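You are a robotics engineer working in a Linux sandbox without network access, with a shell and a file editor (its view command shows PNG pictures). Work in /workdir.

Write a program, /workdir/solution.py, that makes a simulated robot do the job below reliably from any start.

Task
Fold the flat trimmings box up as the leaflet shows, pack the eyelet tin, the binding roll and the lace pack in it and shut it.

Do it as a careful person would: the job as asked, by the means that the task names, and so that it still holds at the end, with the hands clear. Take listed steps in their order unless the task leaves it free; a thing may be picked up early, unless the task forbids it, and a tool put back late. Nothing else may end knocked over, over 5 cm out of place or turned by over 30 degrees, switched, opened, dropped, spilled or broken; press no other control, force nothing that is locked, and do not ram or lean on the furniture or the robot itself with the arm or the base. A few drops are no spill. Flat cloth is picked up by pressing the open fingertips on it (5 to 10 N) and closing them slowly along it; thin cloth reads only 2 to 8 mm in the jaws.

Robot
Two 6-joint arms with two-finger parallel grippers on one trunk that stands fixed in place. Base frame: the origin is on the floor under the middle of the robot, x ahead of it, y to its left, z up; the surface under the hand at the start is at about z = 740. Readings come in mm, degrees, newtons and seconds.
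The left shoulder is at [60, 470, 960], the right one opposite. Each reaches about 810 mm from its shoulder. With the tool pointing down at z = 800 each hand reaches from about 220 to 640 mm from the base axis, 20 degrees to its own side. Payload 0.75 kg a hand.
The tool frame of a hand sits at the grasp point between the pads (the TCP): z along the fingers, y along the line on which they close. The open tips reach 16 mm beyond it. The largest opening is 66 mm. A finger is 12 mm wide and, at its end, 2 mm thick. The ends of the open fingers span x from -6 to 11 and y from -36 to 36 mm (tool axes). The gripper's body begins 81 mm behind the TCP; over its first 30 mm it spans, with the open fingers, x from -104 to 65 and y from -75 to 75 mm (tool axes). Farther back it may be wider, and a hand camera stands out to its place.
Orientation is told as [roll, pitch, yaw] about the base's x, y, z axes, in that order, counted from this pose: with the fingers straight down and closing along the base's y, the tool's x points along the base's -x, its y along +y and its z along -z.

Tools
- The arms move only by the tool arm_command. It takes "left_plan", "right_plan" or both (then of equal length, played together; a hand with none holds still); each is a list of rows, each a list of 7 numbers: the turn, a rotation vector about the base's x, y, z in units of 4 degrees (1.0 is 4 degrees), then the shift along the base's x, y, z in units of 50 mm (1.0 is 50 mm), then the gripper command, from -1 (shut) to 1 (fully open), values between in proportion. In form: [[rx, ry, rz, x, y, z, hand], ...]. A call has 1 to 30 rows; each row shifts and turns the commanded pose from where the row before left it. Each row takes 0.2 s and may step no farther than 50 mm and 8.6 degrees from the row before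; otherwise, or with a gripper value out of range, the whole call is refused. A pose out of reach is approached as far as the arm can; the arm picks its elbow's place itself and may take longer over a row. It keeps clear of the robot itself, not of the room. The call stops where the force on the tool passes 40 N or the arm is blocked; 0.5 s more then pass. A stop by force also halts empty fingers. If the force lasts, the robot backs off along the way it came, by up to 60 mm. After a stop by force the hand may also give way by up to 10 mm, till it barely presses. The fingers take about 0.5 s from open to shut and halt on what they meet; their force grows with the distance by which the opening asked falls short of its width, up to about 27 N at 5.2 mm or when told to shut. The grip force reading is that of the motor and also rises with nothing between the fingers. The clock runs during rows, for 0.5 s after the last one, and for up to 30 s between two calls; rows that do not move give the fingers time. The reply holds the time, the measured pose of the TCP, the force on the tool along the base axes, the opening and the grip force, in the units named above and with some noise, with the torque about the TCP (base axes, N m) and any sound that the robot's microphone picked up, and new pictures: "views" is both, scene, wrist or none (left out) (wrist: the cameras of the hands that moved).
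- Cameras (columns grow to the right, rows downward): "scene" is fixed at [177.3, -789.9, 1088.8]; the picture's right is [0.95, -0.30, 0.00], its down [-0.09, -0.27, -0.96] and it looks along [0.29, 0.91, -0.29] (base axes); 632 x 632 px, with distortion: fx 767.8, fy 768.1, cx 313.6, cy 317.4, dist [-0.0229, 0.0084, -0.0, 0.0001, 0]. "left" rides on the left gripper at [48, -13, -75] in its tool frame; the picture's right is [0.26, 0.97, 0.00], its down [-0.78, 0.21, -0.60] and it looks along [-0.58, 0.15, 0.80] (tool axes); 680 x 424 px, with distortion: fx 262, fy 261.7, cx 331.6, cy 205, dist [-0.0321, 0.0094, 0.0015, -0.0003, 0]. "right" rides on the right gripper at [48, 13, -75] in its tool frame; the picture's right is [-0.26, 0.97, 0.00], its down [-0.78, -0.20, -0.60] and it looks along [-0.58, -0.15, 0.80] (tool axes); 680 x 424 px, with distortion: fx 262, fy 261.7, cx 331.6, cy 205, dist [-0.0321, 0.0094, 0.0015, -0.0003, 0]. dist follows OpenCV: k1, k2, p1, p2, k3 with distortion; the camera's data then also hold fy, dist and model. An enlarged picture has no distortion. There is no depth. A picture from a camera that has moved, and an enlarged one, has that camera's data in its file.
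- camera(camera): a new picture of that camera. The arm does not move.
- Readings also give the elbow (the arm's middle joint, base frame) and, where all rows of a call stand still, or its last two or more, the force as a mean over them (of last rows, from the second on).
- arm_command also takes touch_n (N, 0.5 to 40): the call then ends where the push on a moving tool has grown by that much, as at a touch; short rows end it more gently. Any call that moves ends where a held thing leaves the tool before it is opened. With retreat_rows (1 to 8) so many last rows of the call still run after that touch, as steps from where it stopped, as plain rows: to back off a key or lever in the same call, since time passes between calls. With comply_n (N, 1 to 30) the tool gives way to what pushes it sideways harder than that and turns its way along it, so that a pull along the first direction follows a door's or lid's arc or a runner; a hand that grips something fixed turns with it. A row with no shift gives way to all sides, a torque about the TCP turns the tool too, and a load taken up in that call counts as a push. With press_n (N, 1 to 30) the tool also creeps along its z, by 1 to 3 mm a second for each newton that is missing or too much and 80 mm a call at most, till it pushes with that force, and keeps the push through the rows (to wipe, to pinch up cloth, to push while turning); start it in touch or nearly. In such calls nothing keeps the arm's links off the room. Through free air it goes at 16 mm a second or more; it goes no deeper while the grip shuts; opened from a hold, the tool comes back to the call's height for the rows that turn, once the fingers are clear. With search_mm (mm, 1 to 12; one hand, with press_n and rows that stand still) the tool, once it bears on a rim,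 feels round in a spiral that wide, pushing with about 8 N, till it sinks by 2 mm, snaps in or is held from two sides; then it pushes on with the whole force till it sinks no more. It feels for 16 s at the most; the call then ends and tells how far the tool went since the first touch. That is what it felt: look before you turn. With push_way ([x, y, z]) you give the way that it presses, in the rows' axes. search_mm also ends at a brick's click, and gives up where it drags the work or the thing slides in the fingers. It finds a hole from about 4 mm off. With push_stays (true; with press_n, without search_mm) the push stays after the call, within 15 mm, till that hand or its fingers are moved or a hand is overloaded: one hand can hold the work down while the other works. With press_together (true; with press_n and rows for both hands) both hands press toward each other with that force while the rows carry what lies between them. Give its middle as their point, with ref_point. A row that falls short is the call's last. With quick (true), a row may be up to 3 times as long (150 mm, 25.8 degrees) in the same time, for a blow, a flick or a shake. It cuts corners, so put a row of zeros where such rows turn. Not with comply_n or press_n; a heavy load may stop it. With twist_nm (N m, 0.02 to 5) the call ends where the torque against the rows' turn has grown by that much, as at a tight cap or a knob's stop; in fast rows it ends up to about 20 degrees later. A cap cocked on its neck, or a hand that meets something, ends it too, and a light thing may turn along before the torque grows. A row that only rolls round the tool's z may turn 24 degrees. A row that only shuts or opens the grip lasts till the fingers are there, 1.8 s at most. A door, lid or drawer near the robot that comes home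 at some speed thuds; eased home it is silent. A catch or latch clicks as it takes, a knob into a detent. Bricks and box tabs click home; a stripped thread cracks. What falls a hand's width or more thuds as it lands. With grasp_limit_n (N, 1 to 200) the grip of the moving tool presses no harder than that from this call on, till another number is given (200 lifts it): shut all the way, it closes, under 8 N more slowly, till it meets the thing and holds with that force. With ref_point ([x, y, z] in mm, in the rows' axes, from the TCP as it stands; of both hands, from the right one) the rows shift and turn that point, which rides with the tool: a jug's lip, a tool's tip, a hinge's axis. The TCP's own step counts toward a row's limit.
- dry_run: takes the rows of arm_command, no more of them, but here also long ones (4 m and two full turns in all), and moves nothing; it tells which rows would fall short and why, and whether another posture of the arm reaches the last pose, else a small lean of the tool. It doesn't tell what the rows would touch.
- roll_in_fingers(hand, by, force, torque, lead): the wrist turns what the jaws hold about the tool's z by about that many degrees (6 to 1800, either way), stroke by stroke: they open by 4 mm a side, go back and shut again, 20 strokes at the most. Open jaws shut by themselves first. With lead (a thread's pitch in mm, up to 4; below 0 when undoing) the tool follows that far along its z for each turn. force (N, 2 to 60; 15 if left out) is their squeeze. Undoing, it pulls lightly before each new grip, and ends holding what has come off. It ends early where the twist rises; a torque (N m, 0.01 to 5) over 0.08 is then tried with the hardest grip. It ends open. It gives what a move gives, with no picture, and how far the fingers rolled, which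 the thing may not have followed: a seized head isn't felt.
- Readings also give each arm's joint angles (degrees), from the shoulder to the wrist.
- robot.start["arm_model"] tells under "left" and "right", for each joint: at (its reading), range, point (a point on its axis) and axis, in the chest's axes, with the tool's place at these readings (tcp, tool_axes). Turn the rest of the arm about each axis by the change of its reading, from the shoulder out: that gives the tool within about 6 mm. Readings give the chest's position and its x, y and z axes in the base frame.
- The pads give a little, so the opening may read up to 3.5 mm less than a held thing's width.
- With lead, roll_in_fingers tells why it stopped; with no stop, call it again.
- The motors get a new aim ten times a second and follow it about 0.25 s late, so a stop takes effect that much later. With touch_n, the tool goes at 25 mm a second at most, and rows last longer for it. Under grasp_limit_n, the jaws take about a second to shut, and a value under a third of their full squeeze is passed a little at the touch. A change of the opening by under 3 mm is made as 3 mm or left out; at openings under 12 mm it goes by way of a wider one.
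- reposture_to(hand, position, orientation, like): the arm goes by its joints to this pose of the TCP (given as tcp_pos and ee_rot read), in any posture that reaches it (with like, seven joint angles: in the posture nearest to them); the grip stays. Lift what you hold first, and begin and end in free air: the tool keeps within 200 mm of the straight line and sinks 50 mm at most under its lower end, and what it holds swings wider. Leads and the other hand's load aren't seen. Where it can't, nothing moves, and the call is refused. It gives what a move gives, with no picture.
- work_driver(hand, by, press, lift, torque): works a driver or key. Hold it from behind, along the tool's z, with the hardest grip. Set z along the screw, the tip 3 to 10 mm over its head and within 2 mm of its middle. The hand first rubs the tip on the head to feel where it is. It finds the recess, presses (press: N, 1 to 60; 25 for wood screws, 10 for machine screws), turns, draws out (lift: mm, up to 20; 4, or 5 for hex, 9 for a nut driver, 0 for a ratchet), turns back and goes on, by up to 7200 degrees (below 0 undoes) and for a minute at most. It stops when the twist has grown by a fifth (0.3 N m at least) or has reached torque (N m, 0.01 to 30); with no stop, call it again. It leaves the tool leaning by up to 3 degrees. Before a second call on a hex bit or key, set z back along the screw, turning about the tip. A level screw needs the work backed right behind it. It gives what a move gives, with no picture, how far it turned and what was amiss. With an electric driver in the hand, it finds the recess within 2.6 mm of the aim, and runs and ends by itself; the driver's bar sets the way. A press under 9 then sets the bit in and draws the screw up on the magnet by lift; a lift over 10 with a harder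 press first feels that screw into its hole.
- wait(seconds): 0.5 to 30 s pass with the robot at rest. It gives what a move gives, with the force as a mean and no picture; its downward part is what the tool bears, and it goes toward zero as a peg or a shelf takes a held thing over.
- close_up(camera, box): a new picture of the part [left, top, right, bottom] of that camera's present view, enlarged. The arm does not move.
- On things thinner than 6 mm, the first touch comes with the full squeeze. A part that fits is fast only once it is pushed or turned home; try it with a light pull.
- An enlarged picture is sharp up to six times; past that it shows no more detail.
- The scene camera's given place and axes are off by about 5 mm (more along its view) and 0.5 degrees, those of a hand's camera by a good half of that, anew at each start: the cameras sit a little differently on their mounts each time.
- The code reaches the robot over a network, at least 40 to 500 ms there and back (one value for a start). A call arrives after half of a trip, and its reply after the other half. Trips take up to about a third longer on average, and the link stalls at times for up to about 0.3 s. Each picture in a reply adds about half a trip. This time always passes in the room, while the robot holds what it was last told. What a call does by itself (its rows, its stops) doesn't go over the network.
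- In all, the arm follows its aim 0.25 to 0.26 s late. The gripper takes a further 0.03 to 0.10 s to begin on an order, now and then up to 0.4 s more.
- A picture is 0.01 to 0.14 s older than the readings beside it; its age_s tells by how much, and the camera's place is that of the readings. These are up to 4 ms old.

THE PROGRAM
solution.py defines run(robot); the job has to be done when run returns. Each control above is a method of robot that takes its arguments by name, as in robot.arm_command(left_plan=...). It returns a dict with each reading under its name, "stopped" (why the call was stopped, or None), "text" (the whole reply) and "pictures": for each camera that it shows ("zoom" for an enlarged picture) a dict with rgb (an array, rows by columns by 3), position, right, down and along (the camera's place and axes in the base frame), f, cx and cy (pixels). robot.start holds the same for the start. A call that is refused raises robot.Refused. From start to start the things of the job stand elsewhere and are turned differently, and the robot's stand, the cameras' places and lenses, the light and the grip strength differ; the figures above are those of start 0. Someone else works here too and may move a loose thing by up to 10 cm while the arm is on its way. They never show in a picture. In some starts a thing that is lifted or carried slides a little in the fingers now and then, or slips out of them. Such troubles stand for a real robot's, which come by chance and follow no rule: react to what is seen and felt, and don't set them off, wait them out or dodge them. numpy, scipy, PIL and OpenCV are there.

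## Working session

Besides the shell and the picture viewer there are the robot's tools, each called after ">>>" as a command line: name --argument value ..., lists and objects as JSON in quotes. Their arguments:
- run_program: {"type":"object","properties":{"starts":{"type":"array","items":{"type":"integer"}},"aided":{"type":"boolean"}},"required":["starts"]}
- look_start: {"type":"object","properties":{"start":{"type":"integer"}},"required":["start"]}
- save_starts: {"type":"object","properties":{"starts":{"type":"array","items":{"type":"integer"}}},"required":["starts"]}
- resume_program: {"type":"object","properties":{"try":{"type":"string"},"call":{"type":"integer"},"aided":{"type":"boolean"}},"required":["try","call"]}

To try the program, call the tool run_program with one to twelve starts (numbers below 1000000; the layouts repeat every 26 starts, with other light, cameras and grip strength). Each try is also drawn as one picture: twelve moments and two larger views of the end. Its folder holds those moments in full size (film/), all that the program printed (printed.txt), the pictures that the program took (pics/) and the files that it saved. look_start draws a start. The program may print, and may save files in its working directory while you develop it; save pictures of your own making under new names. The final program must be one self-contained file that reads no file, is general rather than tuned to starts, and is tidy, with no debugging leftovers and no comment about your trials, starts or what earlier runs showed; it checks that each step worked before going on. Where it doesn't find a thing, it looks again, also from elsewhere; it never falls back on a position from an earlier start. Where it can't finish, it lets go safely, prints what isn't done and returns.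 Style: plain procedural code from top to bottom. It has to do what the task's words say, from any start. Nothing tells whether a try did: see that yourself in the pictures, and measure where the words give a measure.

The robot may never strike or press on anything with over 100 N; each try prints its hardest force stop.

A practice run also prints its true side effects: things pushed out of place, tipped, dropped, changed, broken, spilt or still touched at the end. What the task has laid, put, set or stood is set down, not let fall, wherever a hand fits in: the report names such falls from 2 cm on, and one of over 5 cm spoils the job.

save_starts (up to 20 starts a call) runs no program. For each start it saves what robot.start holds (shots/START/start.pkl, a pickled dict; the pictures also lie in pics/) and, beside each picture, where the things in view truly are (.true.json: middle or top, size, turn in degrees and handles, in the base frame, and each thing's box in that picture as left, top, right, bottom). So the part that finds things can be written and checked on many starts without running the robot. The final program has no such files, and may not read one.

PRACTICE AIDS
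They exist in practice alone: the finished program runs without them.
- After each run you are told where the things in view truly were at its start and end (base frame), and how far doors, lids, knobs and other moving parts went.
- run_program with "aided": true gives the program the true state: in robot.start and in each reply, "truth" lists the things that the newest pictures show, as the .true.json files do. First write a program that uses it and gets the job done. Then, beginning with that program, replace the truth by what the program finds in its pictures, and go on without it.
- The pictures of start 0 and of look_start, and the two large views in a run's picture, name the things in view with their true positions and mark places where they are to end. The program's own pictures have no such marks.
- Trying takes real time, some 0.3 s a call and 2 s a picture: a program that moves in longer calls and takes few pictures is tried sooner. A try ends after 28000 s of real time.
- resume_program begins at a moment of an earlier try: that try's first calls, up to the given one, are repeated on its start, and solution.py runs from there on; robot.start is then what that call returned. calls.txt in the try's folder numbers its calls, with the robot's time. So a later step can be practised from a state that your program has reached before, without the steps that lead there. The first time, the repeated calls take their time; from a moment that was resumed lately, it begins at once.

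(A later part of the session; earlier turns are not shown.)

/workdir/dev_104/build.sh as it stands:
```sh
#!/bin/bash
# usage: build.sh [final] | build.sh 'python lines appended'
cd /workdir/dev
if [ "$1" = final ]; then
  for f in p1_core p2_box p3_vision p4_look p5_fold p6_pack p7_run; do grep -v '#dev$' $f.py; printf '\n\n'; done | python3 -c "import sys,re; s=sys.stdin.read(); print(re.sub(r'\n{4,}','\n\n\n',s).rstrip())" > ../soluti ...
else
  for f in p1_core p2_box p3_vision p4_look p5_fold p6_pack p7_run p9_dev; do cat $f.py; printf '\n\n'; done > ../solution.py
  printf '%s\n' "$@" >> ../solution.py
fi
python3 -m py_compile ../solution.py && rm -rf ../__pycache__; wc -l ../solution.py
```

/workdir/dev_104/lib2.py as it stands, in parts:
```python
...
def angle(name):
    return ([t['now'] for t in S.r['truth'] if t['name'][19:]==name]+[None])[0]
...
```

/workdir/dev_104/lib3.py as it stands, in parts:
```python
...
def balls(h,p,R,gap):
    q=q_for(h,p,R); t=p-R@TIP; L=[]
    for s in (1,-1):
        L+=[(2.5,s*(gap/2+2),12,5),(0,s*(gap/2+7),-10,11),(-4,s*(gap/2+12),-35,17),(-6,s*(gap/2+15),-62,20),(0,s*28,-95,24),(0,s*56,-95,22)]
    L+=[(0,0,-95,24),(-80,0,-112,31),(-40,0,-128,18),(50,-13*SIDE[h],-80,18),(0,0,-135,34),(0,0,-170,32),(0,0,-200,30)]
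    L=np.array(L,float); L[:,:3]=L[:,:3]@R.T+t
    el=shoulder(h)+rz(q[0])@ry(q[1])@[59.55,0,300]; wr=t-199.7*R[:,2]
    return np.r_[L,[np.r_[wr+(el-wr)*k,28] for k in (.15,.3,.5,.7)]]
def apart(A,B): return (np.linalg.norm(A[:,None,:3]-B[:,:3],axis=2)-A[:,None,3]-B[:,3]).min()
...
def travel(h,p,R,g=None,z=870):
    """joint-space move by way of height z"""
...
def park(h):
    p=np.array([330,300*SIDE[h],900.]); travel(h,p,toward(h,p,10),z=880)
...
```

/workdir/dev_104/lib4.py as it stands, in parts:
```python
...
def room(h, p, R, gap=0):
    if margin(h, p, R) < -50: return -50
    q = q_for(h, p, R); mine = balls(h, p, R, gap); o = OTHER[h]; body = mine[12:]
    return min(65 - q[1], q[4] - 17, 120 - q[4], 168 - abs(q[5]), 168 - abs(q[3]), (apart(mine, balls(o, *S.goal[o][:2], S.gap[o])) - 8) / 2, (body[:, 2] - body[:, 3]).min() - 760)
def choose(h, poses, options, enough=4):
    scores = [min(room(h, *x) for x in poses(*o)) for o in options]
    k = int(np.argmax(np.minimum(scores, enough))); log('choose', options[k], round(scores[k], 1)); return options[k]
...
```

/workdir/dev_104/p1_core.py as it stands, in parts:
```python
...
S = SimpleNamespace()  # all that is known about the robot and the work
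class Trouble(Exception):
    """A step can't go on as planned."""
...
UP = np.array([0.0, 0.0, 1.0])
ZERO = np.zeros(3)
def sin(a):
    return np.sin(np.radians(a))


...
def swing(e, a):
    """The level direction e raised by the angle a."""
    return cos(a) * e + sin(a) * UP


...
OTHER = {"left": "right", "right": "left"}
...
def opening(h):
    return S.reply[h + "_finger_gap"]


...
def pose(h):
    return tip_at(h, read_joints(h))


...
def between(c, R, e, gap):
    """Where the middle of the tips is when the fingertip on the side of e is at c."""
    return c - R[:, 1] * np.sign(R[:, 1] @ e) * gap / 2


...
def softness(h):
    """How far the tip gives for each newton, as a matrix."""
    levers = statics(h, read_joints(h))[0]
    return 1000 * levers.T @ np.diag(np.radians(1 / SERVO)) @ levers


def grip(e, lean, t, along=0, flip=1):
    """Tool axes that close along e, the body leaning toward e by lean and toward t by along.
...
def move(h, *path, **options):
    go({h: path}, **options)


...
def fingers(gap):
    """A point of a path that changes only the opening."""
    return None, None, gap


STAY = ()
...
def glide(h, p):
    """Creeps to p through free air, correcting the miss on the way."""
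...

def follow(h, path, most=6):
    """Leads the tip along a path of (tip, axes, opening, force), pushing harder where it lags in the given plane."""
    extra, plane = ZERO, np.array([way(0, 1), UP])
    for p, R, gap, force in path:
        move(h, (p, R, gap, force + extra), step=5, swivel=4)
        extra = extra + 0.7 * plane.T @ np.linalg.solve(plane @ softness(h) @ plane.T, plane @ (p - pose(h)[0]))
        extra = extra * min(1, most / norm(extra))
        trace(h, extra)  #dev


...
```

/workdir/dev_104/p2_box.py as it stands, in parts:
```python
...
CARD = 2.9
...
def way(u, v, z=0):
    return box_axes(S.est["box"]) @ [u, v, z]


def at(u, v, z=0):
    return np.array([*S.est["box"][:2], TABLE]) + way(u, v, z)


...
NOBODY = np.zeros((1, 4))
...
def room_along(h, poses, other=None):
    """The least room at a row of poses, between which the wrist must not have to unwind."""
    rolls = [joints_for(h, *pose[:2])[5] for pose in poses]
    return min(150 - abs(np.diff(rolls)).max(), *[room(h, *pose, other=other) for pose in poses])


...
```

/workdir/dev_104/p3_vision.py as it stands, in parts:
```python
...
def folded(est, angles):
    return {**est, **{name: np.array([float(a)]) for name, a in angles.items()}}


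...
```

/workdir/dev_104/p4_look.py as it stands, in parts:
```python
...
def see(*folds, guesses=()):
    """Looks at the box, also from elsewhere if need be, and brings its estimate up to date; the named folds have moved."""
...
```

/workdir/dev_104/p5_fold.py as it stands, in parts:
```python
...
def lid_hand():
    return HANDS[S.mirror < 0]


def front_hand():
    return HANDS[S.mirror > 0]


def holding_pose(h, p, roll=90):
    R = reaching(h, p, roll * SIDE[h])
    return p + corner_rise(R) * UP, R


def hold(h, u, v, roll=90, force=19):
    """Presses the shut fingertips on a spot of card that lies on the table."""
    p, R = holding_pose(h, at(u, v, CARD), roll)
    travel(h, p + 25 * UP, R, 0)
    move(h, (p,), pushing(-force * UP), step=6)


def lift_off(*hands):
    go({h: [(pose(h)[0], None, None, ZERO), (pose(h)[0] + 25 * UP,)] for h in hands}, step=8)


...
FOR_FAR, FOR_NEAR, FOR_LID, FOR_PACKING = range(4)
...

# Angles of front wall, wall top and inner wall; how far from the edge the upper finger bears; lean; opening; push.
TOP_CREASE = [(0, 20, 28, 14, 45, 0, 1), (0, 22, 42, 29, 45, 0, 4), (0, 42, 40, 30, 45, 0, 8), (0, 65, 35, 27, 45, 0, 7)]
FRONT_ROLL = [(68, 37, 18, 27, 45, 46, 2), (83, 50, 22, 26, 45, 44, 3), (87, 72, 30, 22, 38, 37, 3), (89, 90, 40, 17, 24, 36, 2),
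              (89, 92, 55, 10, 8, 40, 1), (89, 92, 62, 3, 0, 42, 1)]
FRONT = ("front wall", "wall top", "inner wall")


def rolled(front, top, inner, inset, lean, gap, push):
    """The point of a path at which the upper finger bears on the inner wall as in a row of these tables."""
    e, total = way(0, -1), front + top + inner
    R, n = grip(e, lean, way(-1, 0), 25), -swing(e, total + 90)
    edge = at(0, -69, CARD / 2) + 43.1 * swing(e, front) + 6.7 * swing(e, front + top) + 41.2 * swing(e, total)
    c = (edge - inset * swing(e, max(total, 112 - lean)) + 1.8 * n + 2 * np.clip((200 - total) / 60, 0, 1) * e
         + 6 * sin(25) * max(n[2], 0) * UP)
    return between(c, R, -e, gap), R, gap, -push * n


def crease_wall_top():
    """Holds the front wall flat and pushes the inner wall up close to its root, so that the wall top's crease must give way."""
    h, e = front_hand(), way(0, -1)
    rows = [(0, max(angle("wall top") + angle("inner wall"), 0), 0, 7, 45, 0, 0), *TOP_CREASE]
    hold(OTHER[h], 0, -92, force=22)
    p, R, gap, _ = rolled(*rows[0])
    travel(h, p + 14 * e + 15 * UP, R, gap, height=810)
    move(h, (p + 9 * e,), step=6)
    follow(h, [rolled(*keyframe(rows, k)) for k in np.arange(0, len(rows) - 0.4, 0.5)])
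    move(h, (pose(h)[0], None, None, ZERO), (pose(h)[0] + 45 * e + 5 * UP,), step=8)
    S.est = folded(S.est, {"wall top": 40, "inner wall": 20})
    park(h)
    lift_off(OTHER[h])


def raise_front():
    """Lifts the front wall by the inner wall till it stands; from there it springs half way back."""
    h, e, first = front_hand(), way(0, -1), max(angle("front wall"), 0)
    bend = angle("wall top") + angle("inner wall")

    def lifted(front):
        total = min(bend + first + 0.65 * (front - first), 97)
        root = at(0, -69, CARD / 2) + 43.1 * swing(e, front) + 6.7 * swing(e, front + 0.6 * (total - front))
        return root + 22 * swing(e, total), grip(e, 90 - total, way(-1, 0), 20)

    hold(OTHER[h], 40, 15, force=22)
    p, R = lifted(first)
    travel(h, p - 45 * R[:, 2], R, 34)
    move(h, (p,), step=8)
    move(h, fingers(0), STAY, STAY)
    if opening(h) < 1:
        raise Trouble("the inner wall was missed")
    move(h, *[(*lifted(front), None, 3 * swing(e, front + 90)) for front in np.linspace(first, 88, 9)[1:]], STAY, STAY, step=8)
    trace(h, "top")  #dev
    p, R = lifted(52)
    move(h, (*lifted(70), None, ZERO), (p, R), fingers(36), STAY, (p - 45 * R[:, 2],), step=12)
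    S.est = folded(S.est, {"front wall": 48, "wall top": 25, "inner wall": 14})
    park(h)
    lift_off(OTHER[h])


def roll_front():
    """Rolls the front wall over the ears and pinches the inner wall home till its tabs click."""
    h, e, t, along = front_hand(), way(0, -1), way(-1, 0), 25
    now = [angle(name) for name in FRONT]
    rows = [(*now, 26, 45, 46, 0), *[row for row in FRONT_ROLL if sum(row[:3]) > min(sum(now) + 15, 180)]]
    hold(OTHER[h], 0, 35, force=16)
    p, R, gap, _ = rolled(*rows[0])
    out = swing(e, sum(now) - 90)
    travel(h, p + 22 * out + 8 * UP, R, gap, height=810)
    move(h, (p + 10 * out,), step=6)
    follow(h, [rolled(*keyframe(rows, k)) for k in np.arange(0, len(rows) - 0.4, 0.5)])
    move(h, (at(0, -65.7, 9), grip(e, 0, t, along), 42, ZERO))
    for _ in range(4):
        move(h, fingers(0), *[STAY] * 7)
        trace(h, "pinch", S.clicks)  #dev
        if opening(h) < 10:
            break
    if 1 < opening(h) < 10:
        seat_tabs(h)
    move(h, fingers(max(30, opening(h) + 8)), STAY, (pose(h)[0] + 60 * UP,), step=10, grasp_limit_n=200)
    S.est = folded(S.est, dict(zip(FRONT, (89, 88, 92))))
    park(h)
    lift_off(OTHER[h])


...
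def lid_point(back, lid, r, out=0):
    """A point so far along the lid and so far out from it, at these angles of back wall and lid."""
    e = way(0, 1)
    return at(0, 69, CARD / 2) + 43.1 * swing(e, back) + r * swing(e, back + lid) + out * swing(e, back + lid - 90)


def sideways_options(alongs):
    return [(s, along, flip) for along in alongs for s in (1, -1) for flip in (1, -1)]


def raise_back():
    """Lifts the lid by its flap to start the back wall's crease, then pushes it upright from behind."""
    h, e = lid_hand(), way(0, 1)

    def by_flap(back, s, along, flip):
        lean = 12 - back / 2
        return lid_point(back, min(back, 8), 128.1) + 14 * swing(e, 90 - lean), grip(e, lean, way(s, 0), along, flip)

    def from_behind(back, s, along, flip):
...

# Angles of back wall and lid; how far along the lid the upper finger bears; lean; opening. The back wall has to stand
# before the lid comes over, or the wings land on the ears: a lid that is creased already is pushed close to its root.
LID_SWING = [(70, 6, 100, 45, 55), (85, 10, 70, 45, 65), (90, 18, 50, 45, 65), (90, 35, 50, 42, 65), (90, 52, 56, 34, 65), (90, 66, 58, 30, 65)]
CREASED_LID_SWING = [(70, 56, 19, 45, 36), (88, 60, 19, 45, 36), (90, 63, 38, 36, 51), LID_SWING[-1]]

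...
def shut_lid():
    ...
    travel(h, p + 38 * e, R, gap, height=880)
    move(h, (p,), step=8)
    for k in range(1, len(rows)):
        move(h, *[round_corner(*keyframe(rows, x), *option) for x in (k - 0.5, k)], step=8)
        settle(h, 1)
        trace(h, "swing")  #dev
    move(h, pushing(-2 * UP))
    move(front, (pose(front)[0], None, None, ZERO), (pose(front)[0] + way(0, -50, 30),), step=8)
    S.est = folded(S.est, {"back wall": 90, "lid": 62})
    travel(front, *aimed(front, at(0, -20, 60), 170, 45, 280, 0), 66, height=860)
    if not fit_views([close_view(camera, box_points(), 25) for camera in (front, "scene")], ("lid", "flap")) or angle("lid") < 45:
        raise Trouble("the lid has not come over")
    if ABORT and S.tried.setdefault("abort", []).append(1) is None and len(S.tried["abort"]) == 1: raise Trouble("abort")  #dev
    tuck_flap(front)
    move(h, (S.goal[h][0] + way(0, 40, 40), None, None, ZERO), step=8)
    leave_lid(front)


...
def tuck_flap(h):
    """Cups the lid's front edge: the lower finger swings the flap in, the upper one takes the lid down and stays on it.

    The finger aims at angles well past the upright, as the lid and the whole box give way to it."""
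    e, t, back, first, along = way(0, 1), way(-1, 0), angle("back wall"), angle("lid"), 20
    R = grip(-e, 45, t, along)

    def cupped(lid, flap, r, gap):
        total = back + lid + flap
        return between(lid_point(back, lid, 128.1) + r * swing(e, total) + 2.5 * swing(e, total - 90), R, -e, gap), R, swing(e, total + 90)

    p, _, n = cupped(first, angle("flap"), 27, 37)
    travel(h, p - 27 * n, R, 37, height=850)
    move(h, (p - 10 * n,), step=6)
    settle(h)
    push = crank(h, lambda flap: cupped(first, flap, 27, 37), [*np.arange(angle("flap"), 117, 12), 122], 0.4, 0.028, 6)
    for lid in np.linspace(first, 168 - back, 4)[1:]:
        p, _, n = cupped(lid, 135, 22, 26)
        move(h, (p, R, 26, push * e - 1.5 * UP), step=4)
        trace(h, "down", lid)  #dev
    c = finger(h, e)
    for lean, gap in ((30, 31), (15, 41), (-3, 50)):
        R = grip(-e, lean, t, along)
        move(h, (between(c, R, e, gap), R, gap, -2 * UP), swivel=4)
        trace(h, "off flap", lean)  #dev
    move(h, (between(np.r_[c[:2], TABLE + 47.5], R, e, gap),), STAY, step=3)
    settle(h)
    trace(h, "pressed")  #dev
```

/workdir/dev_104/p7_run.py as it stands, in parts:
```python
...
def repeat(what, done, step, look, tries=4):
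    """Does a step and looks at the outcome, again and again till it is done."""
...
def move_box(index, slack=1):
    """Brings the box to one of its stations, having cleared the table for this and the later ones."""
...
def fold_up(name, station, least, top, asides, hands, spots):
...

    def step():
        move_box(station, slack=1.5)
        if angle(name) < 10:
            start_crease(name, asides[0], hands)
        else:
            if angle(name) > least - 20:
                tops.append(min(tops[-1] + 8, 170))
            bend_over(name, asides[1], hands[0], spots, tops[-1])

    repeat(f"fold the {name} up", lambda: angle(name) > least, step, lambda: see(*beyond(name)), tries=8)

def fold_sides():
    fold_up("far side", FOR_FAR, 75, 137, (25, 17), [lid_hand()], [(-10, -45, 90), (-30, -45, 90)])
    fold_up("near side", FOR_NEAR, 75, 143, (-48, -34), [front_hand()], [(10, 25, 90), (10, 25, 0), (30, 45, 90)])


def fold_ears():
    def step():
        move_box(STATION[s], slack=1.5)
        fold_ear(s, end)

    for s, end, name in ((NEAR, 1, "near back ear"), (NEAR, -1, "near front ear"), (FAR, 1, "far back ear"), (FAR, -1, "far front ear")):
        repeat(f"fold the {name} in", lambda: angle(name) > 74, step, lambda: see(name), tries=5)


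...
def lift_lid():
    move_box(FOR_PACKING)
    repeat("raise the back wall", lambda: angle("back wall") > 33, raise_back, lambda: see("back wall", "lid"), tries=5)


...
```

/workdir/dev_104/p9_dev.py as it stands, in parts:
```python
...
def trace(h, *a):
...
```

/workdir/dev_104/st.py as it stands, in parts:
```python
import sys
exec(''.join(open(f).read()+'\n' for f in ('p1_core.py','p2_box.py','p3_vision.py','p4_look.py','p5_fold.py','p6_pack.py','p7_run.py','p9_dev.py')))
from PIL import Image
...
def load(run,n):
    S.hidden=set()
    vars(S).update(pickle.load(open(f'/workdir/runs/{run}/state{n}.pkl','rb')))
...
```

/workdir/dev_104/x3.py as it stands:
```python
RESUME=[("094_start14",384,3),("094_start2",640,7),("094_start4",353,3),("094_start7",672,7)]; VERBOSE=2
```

```bash
cd /workdir/dev; python3 - <<'EOF'
import re
def sub(f, a, b, n=1):
    s=open(f).read(); assert s.count(a)>=1, (f,a); open(f,'w').write(s.replace(a,b) if n==0 else s.replace(a,b,n))
# follow
sub('p1_core.py','''def follow(h, path, most=6):
    """Leads the tip along a path of (tip, axes, opening, force), pushing harder where it lags in the given plane."""
    extra, plane = ZERO, np.array([way(0, 1), UP])
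    for p, R, gap, force in path:
        move(h, (p, R, gap, force + extra), step=5, swivel=4)
        extra = extra + 0.7 * plane.T @ np.linalg.solve(plane @ softness(h) @ plane.T, plane @ (p - pose(h)[0]))
        extra = extra * min(1, most / norm(extra))
        trace(h, extra)  #dev
''','''def follow(h, path):
    """Leads the tip along a path of (tip, axes, opening, force), pushing up to 6 N harder where it lags in v and z."""
    extra, plane = ZERO, np.array([way(0, 1), UP])
    for p, R, gap, force in path:
        move(h, (p, R, gap, force + extra), step=5, swivel=4)
        lag = plane @ (p - pose(h)[0])
        extra = extra + 0.7 * plane.T @ np.linalg.solve(plane @ softness(h) @ plane.T, lag)
        extra = extra * min(1, 6 / norm(extra))
        trace(h, extra)  #dev
        if abs(lag[0]) > 22 or abs(lag[1]) > 12:
            raise Trouble("the card has jammed")
''')
s=open('p5_fold.py').read()
a=s.index('# Angles of front wall, wall top and inner wall;'); b=s.index('def raise_front')
new='''def crease_wall_top():
    """Holds the front wall flat and pushes the inner wall up close to its root, so that the wall top's crease must give way.

    The lower finger does it with its pad, along which the card's edge slides freely."""
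    h, e, gap = front_hand(), way(0, -1), 44
    R = grip(e, 45, way(-1, 0), 25)

    def under(v, z):
        return between(at(20, v, z + 6 * abs(R[2, 0])), R, e, gap)

    hold(OTHER[h], -8, -92, force=22)
    travel(h, under(-182, 14), R, gap, height=810)
    move(h, (under(-175, 5),), step=3)
    glide(h, under(-166, 3))
    glide(h, under(-154, 3))
    holder = pose(OTHER[h])[0]
    follow(h, [(under(v, z), R, gap, push * swing(-e, 30))
               for v, z, push in ((-147, 8, 0), (-141, 13, 0.5), (-133, 15, 1), (-126, 14, 2), (-121, 14, 3))])
    for force in np.arange(norm(S.goal[h][2]), 16, 1.5):
        move(h, (under(-114, 19), R, gap, force * swing(-e, 15)), STAY, step=3)
        trace(h, "ramp", force, (pose(OTHER[h])[0] - holder) @ -e)  #dev
        if (pose(h)[0] - under(-115, 19) - (pose(OTHER[h])[0] - holder)) @ e < 0:
            break
    move(h, (pose(h)[0], None, None, ZERO), (under(-150, 22),), (under(-178, 45),), step=8)
    S.est = folded(S.est, {"wall top": 40, "inner wall": 20})
    park(h)
    lift_off(OTHER[h])


'''
s=s[:a]+new+s[b:]
a=s.index('def roll_front')
s=s[:a]+'''# Angles of front wall, wall top and inner wall; how far from the edge the upper finger bears; lean; opening; push.
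FRONT_ROLL = [(68, 37, 18, 27, 45, 46, 2), (83, 50, 22, 26, 45, 44, 3), (87, 72, 30, 22, 38, 37, 3), (89, 90, 40, 17, 24, 36, 2),
              (89, 92, 55, 10, 8, 40, 1), (89, 92, 62, 3, 0, 42, 1)]
FRONT = ("front wall", "wall top", "inner wall")


def rolled(front, top, inner, inset, lean, gap, push):
    """The point of a path at which the upper finger bears on the inner wall as in a row of this table."""
    e, total = way(0, -1), front + top + inner
    R, n = grip(e, lean, way(-1, 0), 25), -swing(e, total + 90)
    edge = at(0, -69, CARD / 2) + 43.1 * swing(e, front) + 6.7 * swing(e, front + top) + 41.2 * swing(e, total)
    c = (edge - inset * swing(e, max(total, 112 - lean)) + 1.8 * n + 2 * np.clip((200 - total) / 60, 0, 1) * e
         + 6 * sin(25) * max(n[2], 0) * UP)
    return between(c, R, -e, gap), R, gap, -push * n


'''+s[a:]
open('p5_fold.py','w').write(s)
sub('p7_run.py','75, 137, (25, 17)','80, 147, (25, 17)')
sub('p7_run.py','75, 143, (-48, -34)','80, 147, (-48, -34)')
sub('p7_run.py','''        fold_ears()
        move_box(FOR_FAR, slack=2)
''','''        if angle("front wall") < 20:
            fold_ears()
        move_box(FOR_FAR, slack=2)
''')
sub('p5_fold.py','(90, 35, 50, 42, 65), (90, 52, 56, 34, 65), (90, 66, 58, 30, 65)]','(90, 35, 50, 44, 65), (90, 48, 55, 43, 65), (90, 55, 60, 43, 65)]')
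sub('p5_fold.py','(90, 63, 38, 36, 51), LID_SWING[-1]]','(90, 58, 38, 44, 48), LID_SWING[-1]]')
sub('p5_fold.py','{"back wall": 90, "lid": 62}','{"back wall": 90, "lid": 55}')
sub('p5_fold.py','angle("lid") < 45:','angle("lid") < 40:')
sub('p5_fold.py','np.linspace(first, 168 - back, 4)[1:]','np.linspace(first, 168 - back, 6)[1:]')
EOF
cat > /tmp/c.py <<'EOF'
exec(open('st.py').read())
for run,n in (('104_start33',356),('104_start37',371),('104_start27',None),('104_start38',None)):
    import glob
    if n is None:
        L=open(f'/workdir/runs/{run}/log.txt').read().split('\n'); n=[int(l.split()[0]) for l in L if '== lock the front' in l][1]
    load(run,n); h=front_hand(); e=way(0,-1); gap=44; R=grip(e,45,way(-1,0),25)
    for uw,uh in ((20,-8),(15,-12),(-25,5),(0,0)):
        hp=holding_pose(OTHER[h],at(uh,-92,CARD)); other=balls(OTHER[h],*hp,0)
        under=lambda v,z: between(at(uw,v,z+6*abs(R[2,0])),R,e,gap)
        print(run,S.mirror,uw,uh,'holder',round(room(OTHER[h],*hp,other=NOBODY),1),[(round(room(h,under(v,z),R,gap,NOBODY),1),round(apart(balls(h,under(v,z),R,gap),other))) for v,z in ((-182,14),(-175,3),(-154,3),(-121,14),(-114,19),(-100,26),(-90,30))])
EOF
python3 /tmp/c.py
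```

```text
104_start33 1 20 -8 holder 1.8 [(np.float64(13.9), 63), (np.float64(9.6), 54), (np.float64(9.6), 36), (np.float64(13.9), 11), (np.float64(13.9), 7), (np.float64(13.9), 1), (np.float64(13.8), -8)]
104_start33 1 15 -12 holder 1.8 [(np.float64(14.2), 63), (np.float64(9.6), 54), (np.float64(9.6), 35), (np.float64(14.2), 10), (np.float64(14.2), 6), (np.float64(14.2), 1), (np.float64(14.1), -9)]
104_start33 1 -25 5 holder 1.7 [(np.float64(16.7), 66), (np.float64(9.6), 57), (np.float64(9.6), 39), (np.float64(16.7), 19), (np.float64(16.7), 16), (np.float64(16.7), 6), (np.float64(16.6), -3)]
104_start33 1 0 0 holder 1.7 [(np.float64(15.2), 59), (np.float64(9.6), 50), (np.float64(9.6), 29), (np.float64(15.2), 2), (np.float64(15.2), -5), (np.float64(15.1), -9), (np.float64(15.1), -14)]
104_start37 -1 20 -8 holder 1.9 [(np.float64(13.1), 63), (np.float64(9.6), 54), (np.float64(9.6), 35), (np.float64(13.1), 11), (np.float64(13.1), 7), (np.float64(13.0), 1), (np.float64(13.0), -9)]
104_start37 -1 15 -12 holder 1.9 [(np.float64(13.4), 63), (np.float64(9.6), 54), (np.float64(9.6), 35), (np.float64(13.4), 10), (np.float64(13.4), 6), (np.float64(13.4), 0), (np.float64(13.3), -9)]
104_start37 -1 -25 5 holder 1.8 [(np.float64(15.9), 65), (np.float64(9.6), 57), (np.float64(9.6), 39), (np.float64(15.9), 19), (np.float64(15.9), 16), (np.float64(15.9), 5), (np.float64(15.8), -4)]
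104_start37 -1 0 0 holder 1.8 [(np.float64(14.4), 59), (np.float64(9.6), 49), (np.float64(9.6), 29), (np.float64(14.4), 1), (np.float64(14.4), -5), (np.float64(14.3), -9), (np.float64(14.3), -14)]
104_start27 -1 20 -8 holder 3.1 [(np.float64(13.4), 63), (np.float64(9.6), 54), (np.float64(9.6), 36), (np.float64(13.4), 11), (np.float64(13.4), 7), (np.float64(13.4), 1), (np.float64(13.3), -8)]
104_start27 -1 15 -12 holder 3.1 [(np.float64(13.7), 63), (np.float64(9.6), 54), (np.float64(9.6), 35), (np.float64(13.8), 10), (np.float64(13.8), 6), (np.float64(13.7), 0), (np.float64(13.7), -9)]
104_start27 -1 -25 5 holder 2.9 [(np.float64(16.2), 66), (np.float64(9.6), 57), (np.float64(9.6), 39), (np.float64(16.3), 19), (np.float64(16.3), 16), (np.float64(16.2), 6), (np.float64(16.2), -3)]
104_start27 -1 0 0 holder 3.0 [(np.float64(14.7), 59), (np.float64(9.6), 50), (np.float64(9.6), 29), (np.float64(14.7), 2), (np.float64(14.7), -5), (np.float64(14.7), -9), (np.float64(14.6), -14)]
104_start38 1 20 -8 holder 1.9 [(np.float64(13.8), 63), (np.float64(9.6), 54), (np.float64(9.6), 35), (np.float64(13.7), 11), (np.float64(13.7), 6), (np.float64(13.7), 0), (np.float64(13.6), -9)]
104_start38 1 15 -12 holder 1.9 [(np.float64(14.1), 62), (np.float64(9.6), 54), (np.float64(9.6), 35), (np.float64(14.1), 10), (np.float64(14.1), 6), (np.float64(14.0), 0), (np.float64(13.9), -10)]
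104_start38 1 -25 5 holder 1.8 [(np.float64(16.6), 65), (np.float64(9.6), 57), (np.float64(9.6), 39), (np.float64(16.5), 19), (np.float64(16.5), 16), (np.float64(16.5), 5), (np.float64(16.0), -4)]
104_start38 1 0 0 holder 1.8 [(np.float64(15.0), 59), (np.float64(9.6), 49), (np.float64(9.6), 29), (np.float64(15.0), 1), (np.float64(15.0), -5), (np.float64(14.9), -9), (np.float64(14.9), -14)]
```

```bash
cd /workdir/dev; python3 - <<'EOF'
def sub(f, a, b, n=1):
    s=open(f).read(); assert s.count(a)>=1, (f,a); open(f,'w').write(s.replace(a,b) if n==0 else s.replace(a,b,n))
sub('p5_fold.py','at(20, v, z + 6','at(-27, v, z + 6')
sub('p5_fold.py','hold(OTHER[h], -8, -92, force=22)','hold(OTHER[h], 6, -92, force=22)')
s=open('p5_fold.py').read()
a=s.index('def raise_back'); b=s.index('# Angles of back wall and lid; how far')
new='''def start_back_wall():
    """Lifts the lid by its flap to start the back wall's crease; a pull along the lid keeps the lid's own crease straight."""
    h, e = lid_hand(), way(0, 1)

    def by_flap(back, s, along, flip):
        lean = 12 - back / 2
        return lid_point(back, min(back, 8), 128.1) + 14 * swing(e, 90 - lean), grip(e, lean, way(s, 0), along, flip)

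    hold(OTHER[h], 0, -15, force=22)
    option = choose(sideways_options((0, 10, 20)), lambda *x: room_along(h, [(*by_flap(back, *x), 34) for back in (0, 20, 40, 58)]), 6)
    p, R = by_flap(0, *option)
    travel(h, p - 45 * R[:, 2], R, 34)
    move(h, (p,), step=8)
    move(h, fingers(0), STAY, STAY)
    if opening(h) < 1:
        raise Trouble("the flap was missed")
    move(h, *[(*by_flap(back, *option), None, 3.5 * swing(e, back)) for back in (5, 10, 20, 30, 40, 50, 58)], step=12)
    trace(h, "top")  #dev
    move(h, *[(*by_flap(back, *option), None, ZERO) for back in (40, 27)], step=12)
    p, R = by_flap(27, *option)
    move(h, fingers(40), STAY, (p - 45 * R[:, 2],), step=12)
    S.est = folded(S.est, {"back wall": 20})
    park(h)
    lift_off(OTHER[h])


def push_back_wall():
    """Pushes the back wall upright from behind: by the lid's far end or, where the lid is creased, close to its root."""
    h, e, now = lid_hand(), way(0, 1), (angle("back wall"), angle("lid"))

    def behind(back, lid, inset, s, along, flip):
        return lid_point(back, lid, 128.1, 1.5) - inset * swing(e, max(67, back + lid)), grip(e, 45, way(s, 0), along, flip)

    if now[1] < 13:
        rows = [(back, min(now[1] + (back - now[0]) / 2, 10), np.interp(back, [20, 60, 90], [26, 18, 10]))
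                for back in (*np.linspace(now[0], 92, 6), 92, 92, 80, 65, 50)]
    else:
        rows = [(*now, 26), (now[0] + 6, 64 - now[0], 26), (now[0] + 8, 64 - now[0], 108), (50, 35, 108), (70, 35, 108),
                (92, 30, 108), (92, 30, 108), (70, 30, 108), (35, 30, 108)]
    hold(OTHER[h], 0, -30, force=18)
    option = choose(sideways_options((0, 10, 20, 25)), lambda *x: room_along(h, [behind(*row, *x) for row in rows[:-3]]), 6)
    path = [behind(*row, *option) for row in rows]
    travel(h, path[0][0] + 35 * e, path[0][1], 0)
    move(h, *path[:-3], step=8)
    move(h, *path[-3:], (path[-1][0] + 35 * e,), step=12)
    S.est = folded(S.est, {"back wall": 42})
    park(h)
    lift_off(OTHER[h])


'''
open('p5_fold.py','w').write(s[:a]+new+s[b:])
sub('p7_run.py','''    move_box(FOR_PACKING)
    repeat("raise the back wall", lambda: angle("back wall") > 33, raise_back, lambda: see("back wall", "lid"), tries=5)
''','''    def step():
        move_box(FOR_PACKING, slack=2)
        if angle("back wall") + angle("lid") < 14:
            start_back_wall()
        else:
            push_back_wall()

    move_box(FOR_PACKING)
    repeat("raise the back wall", lambda: angle("back wall") > 30, step, lambda: see("back wall", "lid"), tries=5)
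''')
EOF
./build.sh "$(cat x3.py)"; grep -n "grasp\|^[0-9]* set\|took\|hover" /workdir/runs/104_start28/log.txt | cut -c1-200; for d in /workdir/runs/104_*; do grep -h "^[0-9]* set " $d/log.txt | cut -d' ' -f3- | tr '\n' ';'; echo; done
```

```text
2092 ../solution.py
158:705 grasp lace pack (20 -14 -1 -30.9 59.5) 3.1
159:705 grasp lace pack (20 -14 -1 -30.9 59.5) 3.1
160:707 hover lace pack [398.6 -319.1 -144.9] [408.2 -312.9 -148.6] (406.0 -317.0 748.0)
161:707 grasp lace pack (20 -14 -1 -34.6 59.5) 3.0
162:709 hover lace pack [408.2 -312.9 -148.6] [408.3 -312.8 -148.9] (406.0 -317.0 748.0)
163:717 took lace pack 30.0 [-0.6 0.4 -0.9]
164:727 set lace pack 28.6 [5.4 5.6 12.1]
169:740 grasp lace pack (10 0 1 61.2 60.3) 3.9
170:740 grasp lace pack (10 0 1 61.2 60.3) 3.9
171:742 hover lace pack [405.6 13. 151.2] None (399.0 -5.0 768.0)
172:746 grasp lace pack (10 0 1 60.2 60.3) 3.8
173:748 hover lace pack [406.5 12. 150.2] None (399.0 -5.0 768.0)
174:752 grasp lace pack (10 0 1 60.3 60.3) 3.8
175:754 hover lace pack [406.3 12.1 150.3] None (399.0 -5.0 768.0)
176:758 grasp lace pack (10 0 1 60.3 60.3) 3.8
177:760 hover lace pack [406.5 12.3 150.3] None (399.0 -5.0 768.0)
181:767 grasp lace pack (10 0 1 61.9 60.3) 3.8
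182:767 grasp lace pack (10 0 1 61.9 60.3) 3.8
183:769 hover lace pack [406.2 13.3 151.9] None (399.0 -5.0 768.0)
184:773 grasp lace pack (10 0 1 59.8 60.3) 3.8
185:775 hover lace pack [406.1 12.3 149.8] None (399.0 -5.0 768.0)
186:779 grasp lace pack (10 0 1 60.6 60.3) 3.8
187:781 hover lace pack [405.9 12.7 150.6] None (399.0 -5.0 768.0)
188:785 grasp lace pack (10 0 1 60.8 60.3) 3.8
189:787 hover lace pack [406. 12.9 150.8] None (399.0 -5.0 768.0)
193:794 grasp lace pack (10 0 1 61.3 60.4) 3.9
194:794 grasp lace pack (10 0 1 61.3 60.4) 3.9
195:796 hover lace pack [406.2 13.2 151.3] None (399.0 -5.0 768.0)
196:800 grasp lace pack (10 0 1 61.2 60.4) 3.8
197:802 hover lace pack [406. 13.1 151.2] None (399.0 -5.0 768.0)
198:806 grasp lace pack (10 0 1 60.7 60.4) 3.9
199:808 hover lace pack [405.3 13. 150.7] None (399.0 -5.0 768.0)
200:812 grasp lace pack (10 0 1 60.7 60.4) 3.9
201:814 hover lace pack [405.5 12.8 150.7] None (399.0 -5.0 768.0)
205:821 grasp lace pack (10 0 1 61.4 60.4) 3.8
206:821 grasp lace pack (10 0 1 61.4 60.4) 3.8
207:823 hover lace pack [406.1 13.1 151.4] None (399.0 -5.0 768.0)
208:827 grasp lace pack (10 0 1 60.7 60.4) 3.9
209:829 hover lace pack [405.6 12.9 150.7] None (399.0 -5.0 768.0)
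210:833 grasp lace pack (10 0 1 60.9 60.4) 3.9
211:835 hover lace pack [405.6 13. 150.9] None (399.0 -5.0 768.0)
212:839 grasp lace pack (10 0 1 61.2 60.4) 3.9
213:841 hover lace pack [405.6 13. 151.2] None (399.0 -5.0 768.0)
lace pack 26.9 [-0.5 -1. -1.1];binding roll 50.4 [-0.7 -0.9 0.2];lace pack 27.6 [0.1 -0.6 -1.9];eyelet tin 50.0 [-1.9 -3.2 1.1];binding roll 51.1 [-0.9 1. -1.6];
lace pack 28.6 [5.4 5.6 12.1];
lace pack 27.2 [0.4 -0.2 -1.2];eyelet tin 50.0 [-2.1 -2.2 0.6];binding roll 49.3 [0.5 -0.9 -1.3];
lace pack 26.8 [0.3 0.6 -0.7];eyelet tin 49.9 [-0.9 1. -1.1];lace pack 28.2 [-0.1 -0.1 -0.3];eyelet tin 49.9 [-2. -2.7 1.6];binding roll 49.5 [0.1 -0.4 -0.8];
lace pack 28.8 [1. 0.5 1.2];eyelet tin 49.6 [-0.3 -0.2 1.3];binding roll 48.8 [-0.2 0.6 -1.6];
eyelet tin 49.8 [0. -0.1 -0.4];lace pack 27.1 [0.5 -0.5 -0.8];eyelet tin 49.8 [-0.2 -0. -0.5];binding roll 49.1 [2.2 -2.1 2.9];
binding roll 48.8 [-1.3 -0.3 -1.6];lace pack 27.9 [1. 1.5 0.3];eyelet tin 49.9 [-1.4 -4.5 2.2];binding roll 51.1 [1.2 -1. 2.2];
binding roll 50.8 [1.8 0.1 1. ];lace pack 28.5 [0.3 0.5 -0.3];eyelet tin 49.8 [0.9 0. 1.6];binding roll 48.8 [0.5 0.1 -0.7];
eyelet tin 49.8 [1.7 0.8 -0.6];lace pack 27.4 [0.6 0.1 -1.5];eyelet tin 49.6 [-1.5 -3.1 2.5];binding roll 49.0 [1.4 -0.8 0.2];

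binding roll 48.9 [-1.3 -0.2 0.7];
lace pack 26.9 [1.4 -0.1 -0.3];lace pack 26.9 [0.1 0.5 -1.1];eyelet tin 49.9 [0. -0.9 0.1];binding roll 49.0 [1.5 -1.4 3.7];
```

>>> resume_program --try "094_start14" --call 384 --aided true

```text
start 14: the program ran to its end; ended at 938 s after 144 calls; force stops 0; side effects: none; picture: runs/105_start14/film.png
truly, at the start (base frame, mm): flat trimmings box middle [480.0, -144.0, 741.0], turned 19.0 degrees; eyelet tin middle [595.0, 287.0, 748.0], turned -75.0 degrees; flat trimmings box inside top [479.0, -143.0, 743.0], turned 19.0 degrees; binding roll middle [502.0, 170.0, 748.0], turned -160.0 degrees; lace pack middle [572.0, -345.0, 748.0], turned -153.0 degrees; flat trimmings box lid flap middle [396.0, 99.0, 741.0], turned to 0.0 degrees (shut 90.0, open 0.0); flat trimmings box left lid wing middle [324.0, -9.0, 741.0], turned to 0.0 degrees (shut 90.0, open 0.0); flat trimmings box lid middle [422.0, 22.0, 741.0], turned to 0.0 degrees (shut 90.0, open 0.0); flat trimmings box left side middle [373.0, -181.0, 741.0], turned to 0.0 degrees (shut 90.0, open 0.0); flat trimmings box left back ear middle [344.0, -96.0, 741.0], turned to 0.0 degrees (shut 90.0, open 0.0); flat trimmings box left front ear middle [403.0, -269.0, 741.0], turned to -0.0 degrees (shut 90.0, open 0.0); flat trimmings box right lid wing middle [519.0, 58.0, 741.0], turned to 0.0 degrees (shut 90.0, open 0.0); flat trimmings box back wall middle [450.0, -59.0, 741.0], turned to -0.0 degrees (shut 90.0, open 0.0); flat trimmings box front wall middle [509.0, -230.0, 741.0], turned to -0.0 degrees (shut 90.0, open 0.0); flat trimmings box wall top middle [517.0, -254.0, 741.0], turned to -0.0 degrees (shut 90.0, open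 0.0); flat trimmings box right back ear middle [557.0, -22.0, 741.0], turned to 0.0 degrees (shut 90.0, open 0.0)
truly, at the end (base frame, mm): flat trimmings box middle [391.0, -11.0, 741.0], turned 25.0 degrees; eyelet tin middle [595.0, 287.0, 748.0], turned -75.0 degrees; flat trimmings box inside top [390.0, -9.0, 743.0], turned 25.0 degrees; binding roll middle [477.0, 290.0, 748.0], turned -160.0 degrees; lace pack middle [572.0, -345.0, 748.0], turned -153.0 degrees; flat trimmings box wall top middle [419.0, -71.0, 785.0], turned to 84.0 degrees (shut 90.0, open 0.0); flat trimmings box left front ear middle [360.0, -98.0, 764.0], turned to 89.5 degrees (shut 90.0, open 0.0); flat trimmings box front wall middle [420.0, -74.0, 763.0], turned to 89.3 degrees (shut 90.0, open 0.0); flat trimmings box inner wall middle [417.0, -67.0, 764.0], turned to 95.0 degrees (shut 90.0, open 0.0); flat trimmings box left side middle [308.0, -50.0, 763.0], turned to 88.9 degrees (shut 90.0, open 0.0); flat trimmings box lid flap middle [282.0, 222.0, 742.0], turned to 0.3 degrees (shut 90.0, open 0.0); flat trimmings box right lid wing middle [409.0, 195.0, 742.0], turned to 0.2 degrees (shut 90.0, open 0.0); flat trimmings box right front ear middle [478.0, -43.0, 764.0], turned to 89.5 degrees (shut 90.0, open 0.0); flat trimmings box lid middle [316.0, 149.0, 742.0], turned to -0.1 degrees (shut 90.0, open 0.0); flat trimmings box left back ear middle [300.0, 23.0, 763.0], turned to 81.3 degrees (shut 90.0, open 0.0); flat trimmings box right back ear middle [423.0, 80.0, 763.0], turned to 82.1 degrees (shut 90.0, open 0.0)
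truly, parts that move: flat trimmings box lid flap turns from 90 (shut) to 0 (open) degrees: 0 at the start, 0 to 0.3 on the way, 0.3 at the end; flat trimmings box left lid wing turns from 90 (shut) to 0 (open) degrees: 0 at the start, 0 to 0 on the way, 0 at the end; flat trimmings box lid turns from 90 (shut) to 0 (open) degrees: 0 at the start, -0.1 to 0 on the way, -0.1 at the end; flat trimmings box left side turns from 90 (shut) to 0 (open) degrees: 0 at the start, 0 to 90 on the way, 88.9 at the end; flat trimmings box left back ear turns from 90 (shut) to 0 (open) degrees: 0 at the start, 0 to 81.7 on the way, 81.3 at the end; flat trimmings box left front ear turns from 90 (shut) to 0 (open) degrees: -0 at the start, -0 to 99.8 on the way, 89.5 at the end; flat trimmings box right lid wing turns from 90 (shut) to 0 (open) degrees: 0 at the start, 0 to 0.3 on the way, 0.2 at the end; flat trimmings box back wall turns from 90 (shut) to 0 (open) degrees: -0 at the start, -0.2 to 0.2 on the way, 0.1 at the end
The box is folded, packed and shut.
```

```bash
cd /workdir/runs; cut -c1-170 105_start14/log.txt
```

```text
0 resume 094_start14 384 734.6 734.6
384 == lock the front wall
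394 r [0 0 1] [-28 -117 39] [-28 -149 8] err [-1 -2 -2] g 44.2 fw=-0 wt=4 iw=17 ns=86 fs=82 nfe=86 ffe=87 [396 -21 24]
396 r [0 0 1] [-26 -112 45] [-26 -143 14] err [1 -2 -1] g 44.2 fw=-0 wt=9 iw=23 ns=86 fs=82 nfe=86 ffe=87 [396 -21 24]
398 r [0 1 2] [-25 -105 47] [-25 -137 16] err [2 -4 -1] g 44.5 fw=-0 wt=12 iw=28 ns=86 fs=82 nfe=86 ffe=87 [396 -21 24]
400 r [-1 2 1] [-25 -100 48] [-25 -132 16] err [2 -6 0] g 44.8 fw=-0 wt=14 iw=31 ns=86 fs=82 nfe=86 ffe=87 [396 -21 24]
402 r [-1 3 1] [-24 -99 48] [-24 -131 16] err [3 -9 0] g 45.2 fw=-0 wt=16 iw=32 ns=86 fs=82 nfe=86 ffe=87 [396 -21 24]
404 r ramp 5.4 0.3 [-23 -96 47] [-24 -129 15] err [ 4 -14 -5] g 45.6 fw=0 wt=18 iw=32 ns=86 fs=82 nfe=86 ffe=87 [396 -21 24]
406 r ramp 6.9 0.7 [-23 -93 50] [-23 -126 18] err [ 4 -11 -2] g 45.4 fw=0 wt=36 iw=33 ns=86 fs=82 nfe=86 ffe=87 [396 -20 24]
408 r ramp 8.4 0.8 [-29 -72 58] [-28 -103 26] err [-2 11 6] g 44.7 fw=0 wt=96 iw=29 ns=86 fs=82 nfe=86 ffe=87 [396 -20 24]
415 see agree 0.77 [397.7 -19.7 23.6] [0.7 1.3 -0.4] wt=38/49 iw=25/16
415 == lock the front wall
422 r top [ 2 -72 73] [ 2 -74 73] err [2 -6 0] g 2.0 fw=78 wt=26 iw=-5 ns=85 fs=82 nfe=88 ffe=87 [396 -21 24]
429 doubts (wall top)
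429 see agree 0.75 [398.2 -20.1 23.5] [1.2 0.9 -0.5] fw=38 wt=28/42 iw=20/4
429 == lock the front wall
435 r [0 0 1] [ 0 -112 47] [ 0 -144 15] err [0 -1 -2] g 45.8 fw=38 wt=42 iw=4 ns=85 fs=82 nfe=87 ffe=87 [397 -21 24]
437 r [0 0 1] [ 1 -96 57] [ 0 -129 25] err [0 -1 0] g 45.8 fw=51 wt=52 iw=6 ns=85 fs=82 nfe=87 ffe=87 [397 -21 24]
439 r [0 0 1] [ 0 -78 61] [ -1 -110 29] err [-1 2 -1] g 45.6 fw=67 wt=57 iw=7 ns=85 fs=82 nfe=87 ffe=87 [397 -21 24]
441 r [0 0 1] [ 2 -68 64] [ 2 -100 32] err [2 1 2] g 45.6 fw=70 wt=61 iw=8 ns=85 fs=82 nfe=87 ffe=87 [397 -21 24]
443 r [0 0 2] [ 1 -60 57] [ 0 -91 26] err [0 -2 -2] g 42.8 fw=71 wt=78 iw=12 ns=85 fs=82 nfe=87 ffe=87 [397 -21 24]
445 r [0 0 2] [ 2 -54 54] [ 2 -84 27] err [2 -2 -1] g 40.0 fw=77 wt=79 iw=14 ns=85 fs=84 nfe=88 ffe=95 [397 -21 24]
447 r [0 1 1] [ 2 -47 51] [ 2 -76 28] err [2 -1 2] g 37.2 fw=84 wt=80 iw=15 ns=86 fs=86 nfe=96 ffe=104 [397 -21 24]
449 r [0 1 -1] [ 3 -43 46] [ 3 -75 26] err [3 0 5] g 37.4 fw=88 wt=84 iw=17 ns=89 fs=91 nfe=100 ffe=108 [397 -21 24]
450 STOP stopped in row 2 (right hand): the held thing left the tool; the commanded pose is now the measured one ()
452 r [0 1 -6] [ 6 -40 43] [ 6 -73 28] err [0 0 0] g 35.8 fw=89 wt=84 iw=22 ns=88 fs=92 nfe=93 ffe=106 [398 -21 24]
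454 r [0 0 -4] [-2 -42 22] [-2 -79 11] err [-2 1 -5] g 39.3 fw=88 wt=92 iw=49 ns=89 fs=91 nfe=89 ffe=91 [397 -22 23]
456 r [0 0 -1] [-3 -42 17] [-3 -81 11] err [-3 3 -5] g 39.2 fw=88 wt=92 iw=54 ns=89 fs=91 nfe=90 ffe=90 [397 -23 23]
458 r [0 0 1] [-1 -48 12] [-1 -91 9] err [-1 -5 -5] g 42.3 fw=73 wt=72 iw=32 ns=86 fs=85 nfe=87 ffe=87 [402 -33 24]
460 r [-1 1 2] [ 1 -52 10] [ 1 -94 10] err [1 -8 -3] g 42.3 fw=71 wt=57 iw=26 ns=86 fs=82 nfe=87 ffe=87 [402 -32 24]
462 r [-1 2 2] [ 1 -51 10] [ 1 -93 10] err [1 -7 -2] g 42.4 fw=72 wt=56 iw=26 ns=86 fs=82 nfe=87 ffe=87 [402 -32 24]
465 r pinch 0 [ 2 -54 8] [ 2 -85 8] err [2 -4 -1] g 30.4 fw=66 wt=36 iw=51 ns=86 fs=82 nfe=87 ffe=86 [396 -21 25]
467 r pinch 0 [ 1 -55 8] [ 1 -85 8] err [1 -4 -1] g 30.2 fw=66 wt=36 iw=52 ns=86 fs=82 nfe=87 ffe=86 [396 -21 25]
469 r pinch 0 [ 1 -55 8] [ 1 -85 8] err [1 -4 -1] g 30.1 fw=65 wt=35 iw=52 ns=86 fs=82 nfe=87 ffe=86 [396 -21 25]
471 r pinch 0 [ 1 -55 8] [ 1 -85 9] err [1 -4 -1] g 30.0 fw=65 wt=35 iw=53 ns=86 fs=82 nfe=87 ffe=86 [396 -21 25]
482 doubts (inner wall)
482 see agree 0.79 [392.5 -11.5 24.6] [1.5 1.5 -0.4] fw=49 wt=54 iw=25
482 == lock the front wall
488 r [0 0 0] [ 0 -90 55] [ 0 -123 22] err [0 0 0] g 46.1 fw=50 wt=53 iw=29 ns=86 fs=82 nfe=86 ffe=86 [391 -12 25]
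490 r [0 0 1] [ 0 -75 59] [ 0 -108 26] err [0 -1 -1] g 45.9 fw=64 wt=54 iw=29 ns=86 fs=82 nfe=86 ffe=86 [391 -12 25]
492 r [0 0 1] [ 0 -57 59] [ 0 -87 29] err [0 2 0] g 42.8 fw=71 wt=62 iw=30 ns=86 fs=82 nfe=87 ffe=86 [391 -12 25]
494 r [0 0 1] [ 0 -52 54] [ 0 -82 27] err [0 0 -1] g 40.2 fw=75 wt=67 iw=33 ns=86 fs=83 nfe=88 ffe=93 [391 -12 25]
496 r [0 0 0] [ 2 -49 50] [ 2 -78 27] err [2 -3 2] g 37.2 fw=76 wt=71 iw=36 ns=86 fs=86 nfe=88 ffe=94 [391 -12 25]
498 r [0 1 -1] [ 3 -46 43] [ 3 -78 24] err [3 -3 2] g 37.4 fw=79 wt=78 iw=40 ns=89 fs=90 nfe=89 ffe=93 [391 -12 25]
500 r [0 1 -3] [ 4 -43 37] [ 4 -77 21] err [4 -1 4] g 37.7 fw=82 wt=74 iw=52 ns=90 fs=91 nfe=89 ffe=92 [391 -12 25]
502 r [0 0 -2] [ 0 -40 26] [ 0 -76 16] err [0 3 -1] g 37.5 fw=86 wt=85 iw=53 ns=89 fs=89 nfe=89 ffe=89 [391 -12 25]
504 r [0 0 -2] [ 0 -41 20] [ 0 -81 14] err [0 3 -1] g 40.7 fw=88 wt=91 iw=54 ns=89 fs=89 nfe=89 ffe=89 [391 -12 25]
506 r [0 0 -1] [ 0 -42 16] [ 0 -82 13] err [0 3 -1] g 40.7 fw=88 wt=96 iw=54 ns=90 fs=90 nfe=90 ffe=90 [391 -12 25]
508 r [0 -1 -1] [ 0 -42 11] [ 0 -83 11] err [0 3 -1] g 40.9 fw=88 wt=97 iw=56 ns=90 fs=90 nfe=90 ffe=90 [391 -12 25]
510 r [0 -1 0] [ 0 -42 11] [ 0 -83 11] err [0 2 -1] g 41.0 fw=88 wt=97 iw=56 ns=90 fs=90 nfe=90 ffe=90 [391 -12 25]
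513 r pinch 0 [ 0 -61 10] [ 0 -69 10] err [0 0 1] g 8.1 fw=90 wt=71 iw=109 ns=88 fs=88 nfe=90 ffe=90 [391 -11 25]
517 r dragged 2 [-1 -61 7] [-1 -70 7] err [-1 0 -3] g 8.7 fw=90 wt=83 iw=98 ns=89 fs=89 nfe=90 ffe=90 [391 -11 25]
521 r dragged 2 [-1 -61 9] [-1 -70 9] err [0 0 -1] g 8.5 fw=90 wt=85 iw=96 ns=89 fs=89 nfe=90 ffe=90 [391 -11 25]
528 doubts (near front ear far front ear)
528 see agree 0.80 [392.3 -9.5 24.9] [1.3 1.5 -0.1] fw=88 wt=88/84 iw=92 nfe=88 fs=89 ffe=92
```

```bash
cd /workdir/runs; sed -n 163,169p 104_start28/log.txt | cut -c1-260; awk '$1>=722 && $1<=733' 104_start28/force.txt; sed -n 724,730p 104_start28/calls.txt | cut -c1-200; ls 104_start28/pics | tail -80 | head -30
```

```text
717 took lace pack 30.0 [-0.6 0.4 -0.9]
727 set lace pack 28.6 [5.4 5.6 12.1]
728 STOP stopped in row 2 (right hand): the force on the tool passed its limit at 40 N (the readings are from after the stop); the commanded pose is now the measured one ()
728 TROUBLE stopped in row 2 (right hand): the force on the tool passed its limit at 40 N (the readings are from after the stop); the commanded pose is now the measured one
740 see agree 0.79 [419.6 53. 150.3] [-1.4 4. 0.3] bw=20 fl=54/58
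740 == pack the lace pack
740 grasp lace pack (10 0 1 61.2 60.3) 3.9
722 right -0.0 -2.0 -3.0 -1.0 -3.0 -2.0 32 66
723 right -1.0 1.0 8.0 0.0 0.0 8.0 8 67
724 right -2.0 -1.0 13.0 0.0 0.0 8.0 8 67
725 right -4.0 -7.0 17.0 -0.0 0.0 8.0 8 67
726 right -2.0 -4.0 22.0 -1.0 -1.0 8.0 8 67
727 right 3.0 4.0 23.0 -1.0 -2.0 9.0 9 67
728 right -3.0 -5.0 1.0 0.0 0.0 -8.0 9 67
729 left 3.0 -1.0 -6.0 1.0 -1.0 -7.0 8 94
730 left 4.0 -2.0 -2.0 2.0 -1.0 -6.0 7 94
732 left 0.0 0.0 5.0 -0.0 1.0 8.0 17 101
733 right 7.0 14.0 -6.0 12.0 23.0 -6.0 27 69
724 1357.4 s arm_command
725 1358.4 s arm_command
726 1359.4 s arm_command
727 1360.3 s arm_command
728 1361.2 s arm_command
729 1363.8 s arm_command
730 1364.6 s arm_command
852_zoom.json
852_zoom.png
853_zoom.json
853_zoom.png
855_left.json
855_left.png
857_left.json
857_left.png
858_right.json
858_right.png
859_scene.json
859_scene.png
861_left.json
861_left.png
863_left.json
863_left.png
864_right.json
864_right.png
865_scene.json
865_scene.png
867_left.json
867_left.png
869_left.json
869_left.png
870_right.json
870_right.png
871_scene.json
871_scene.png
873_left.json
873_left.png
```

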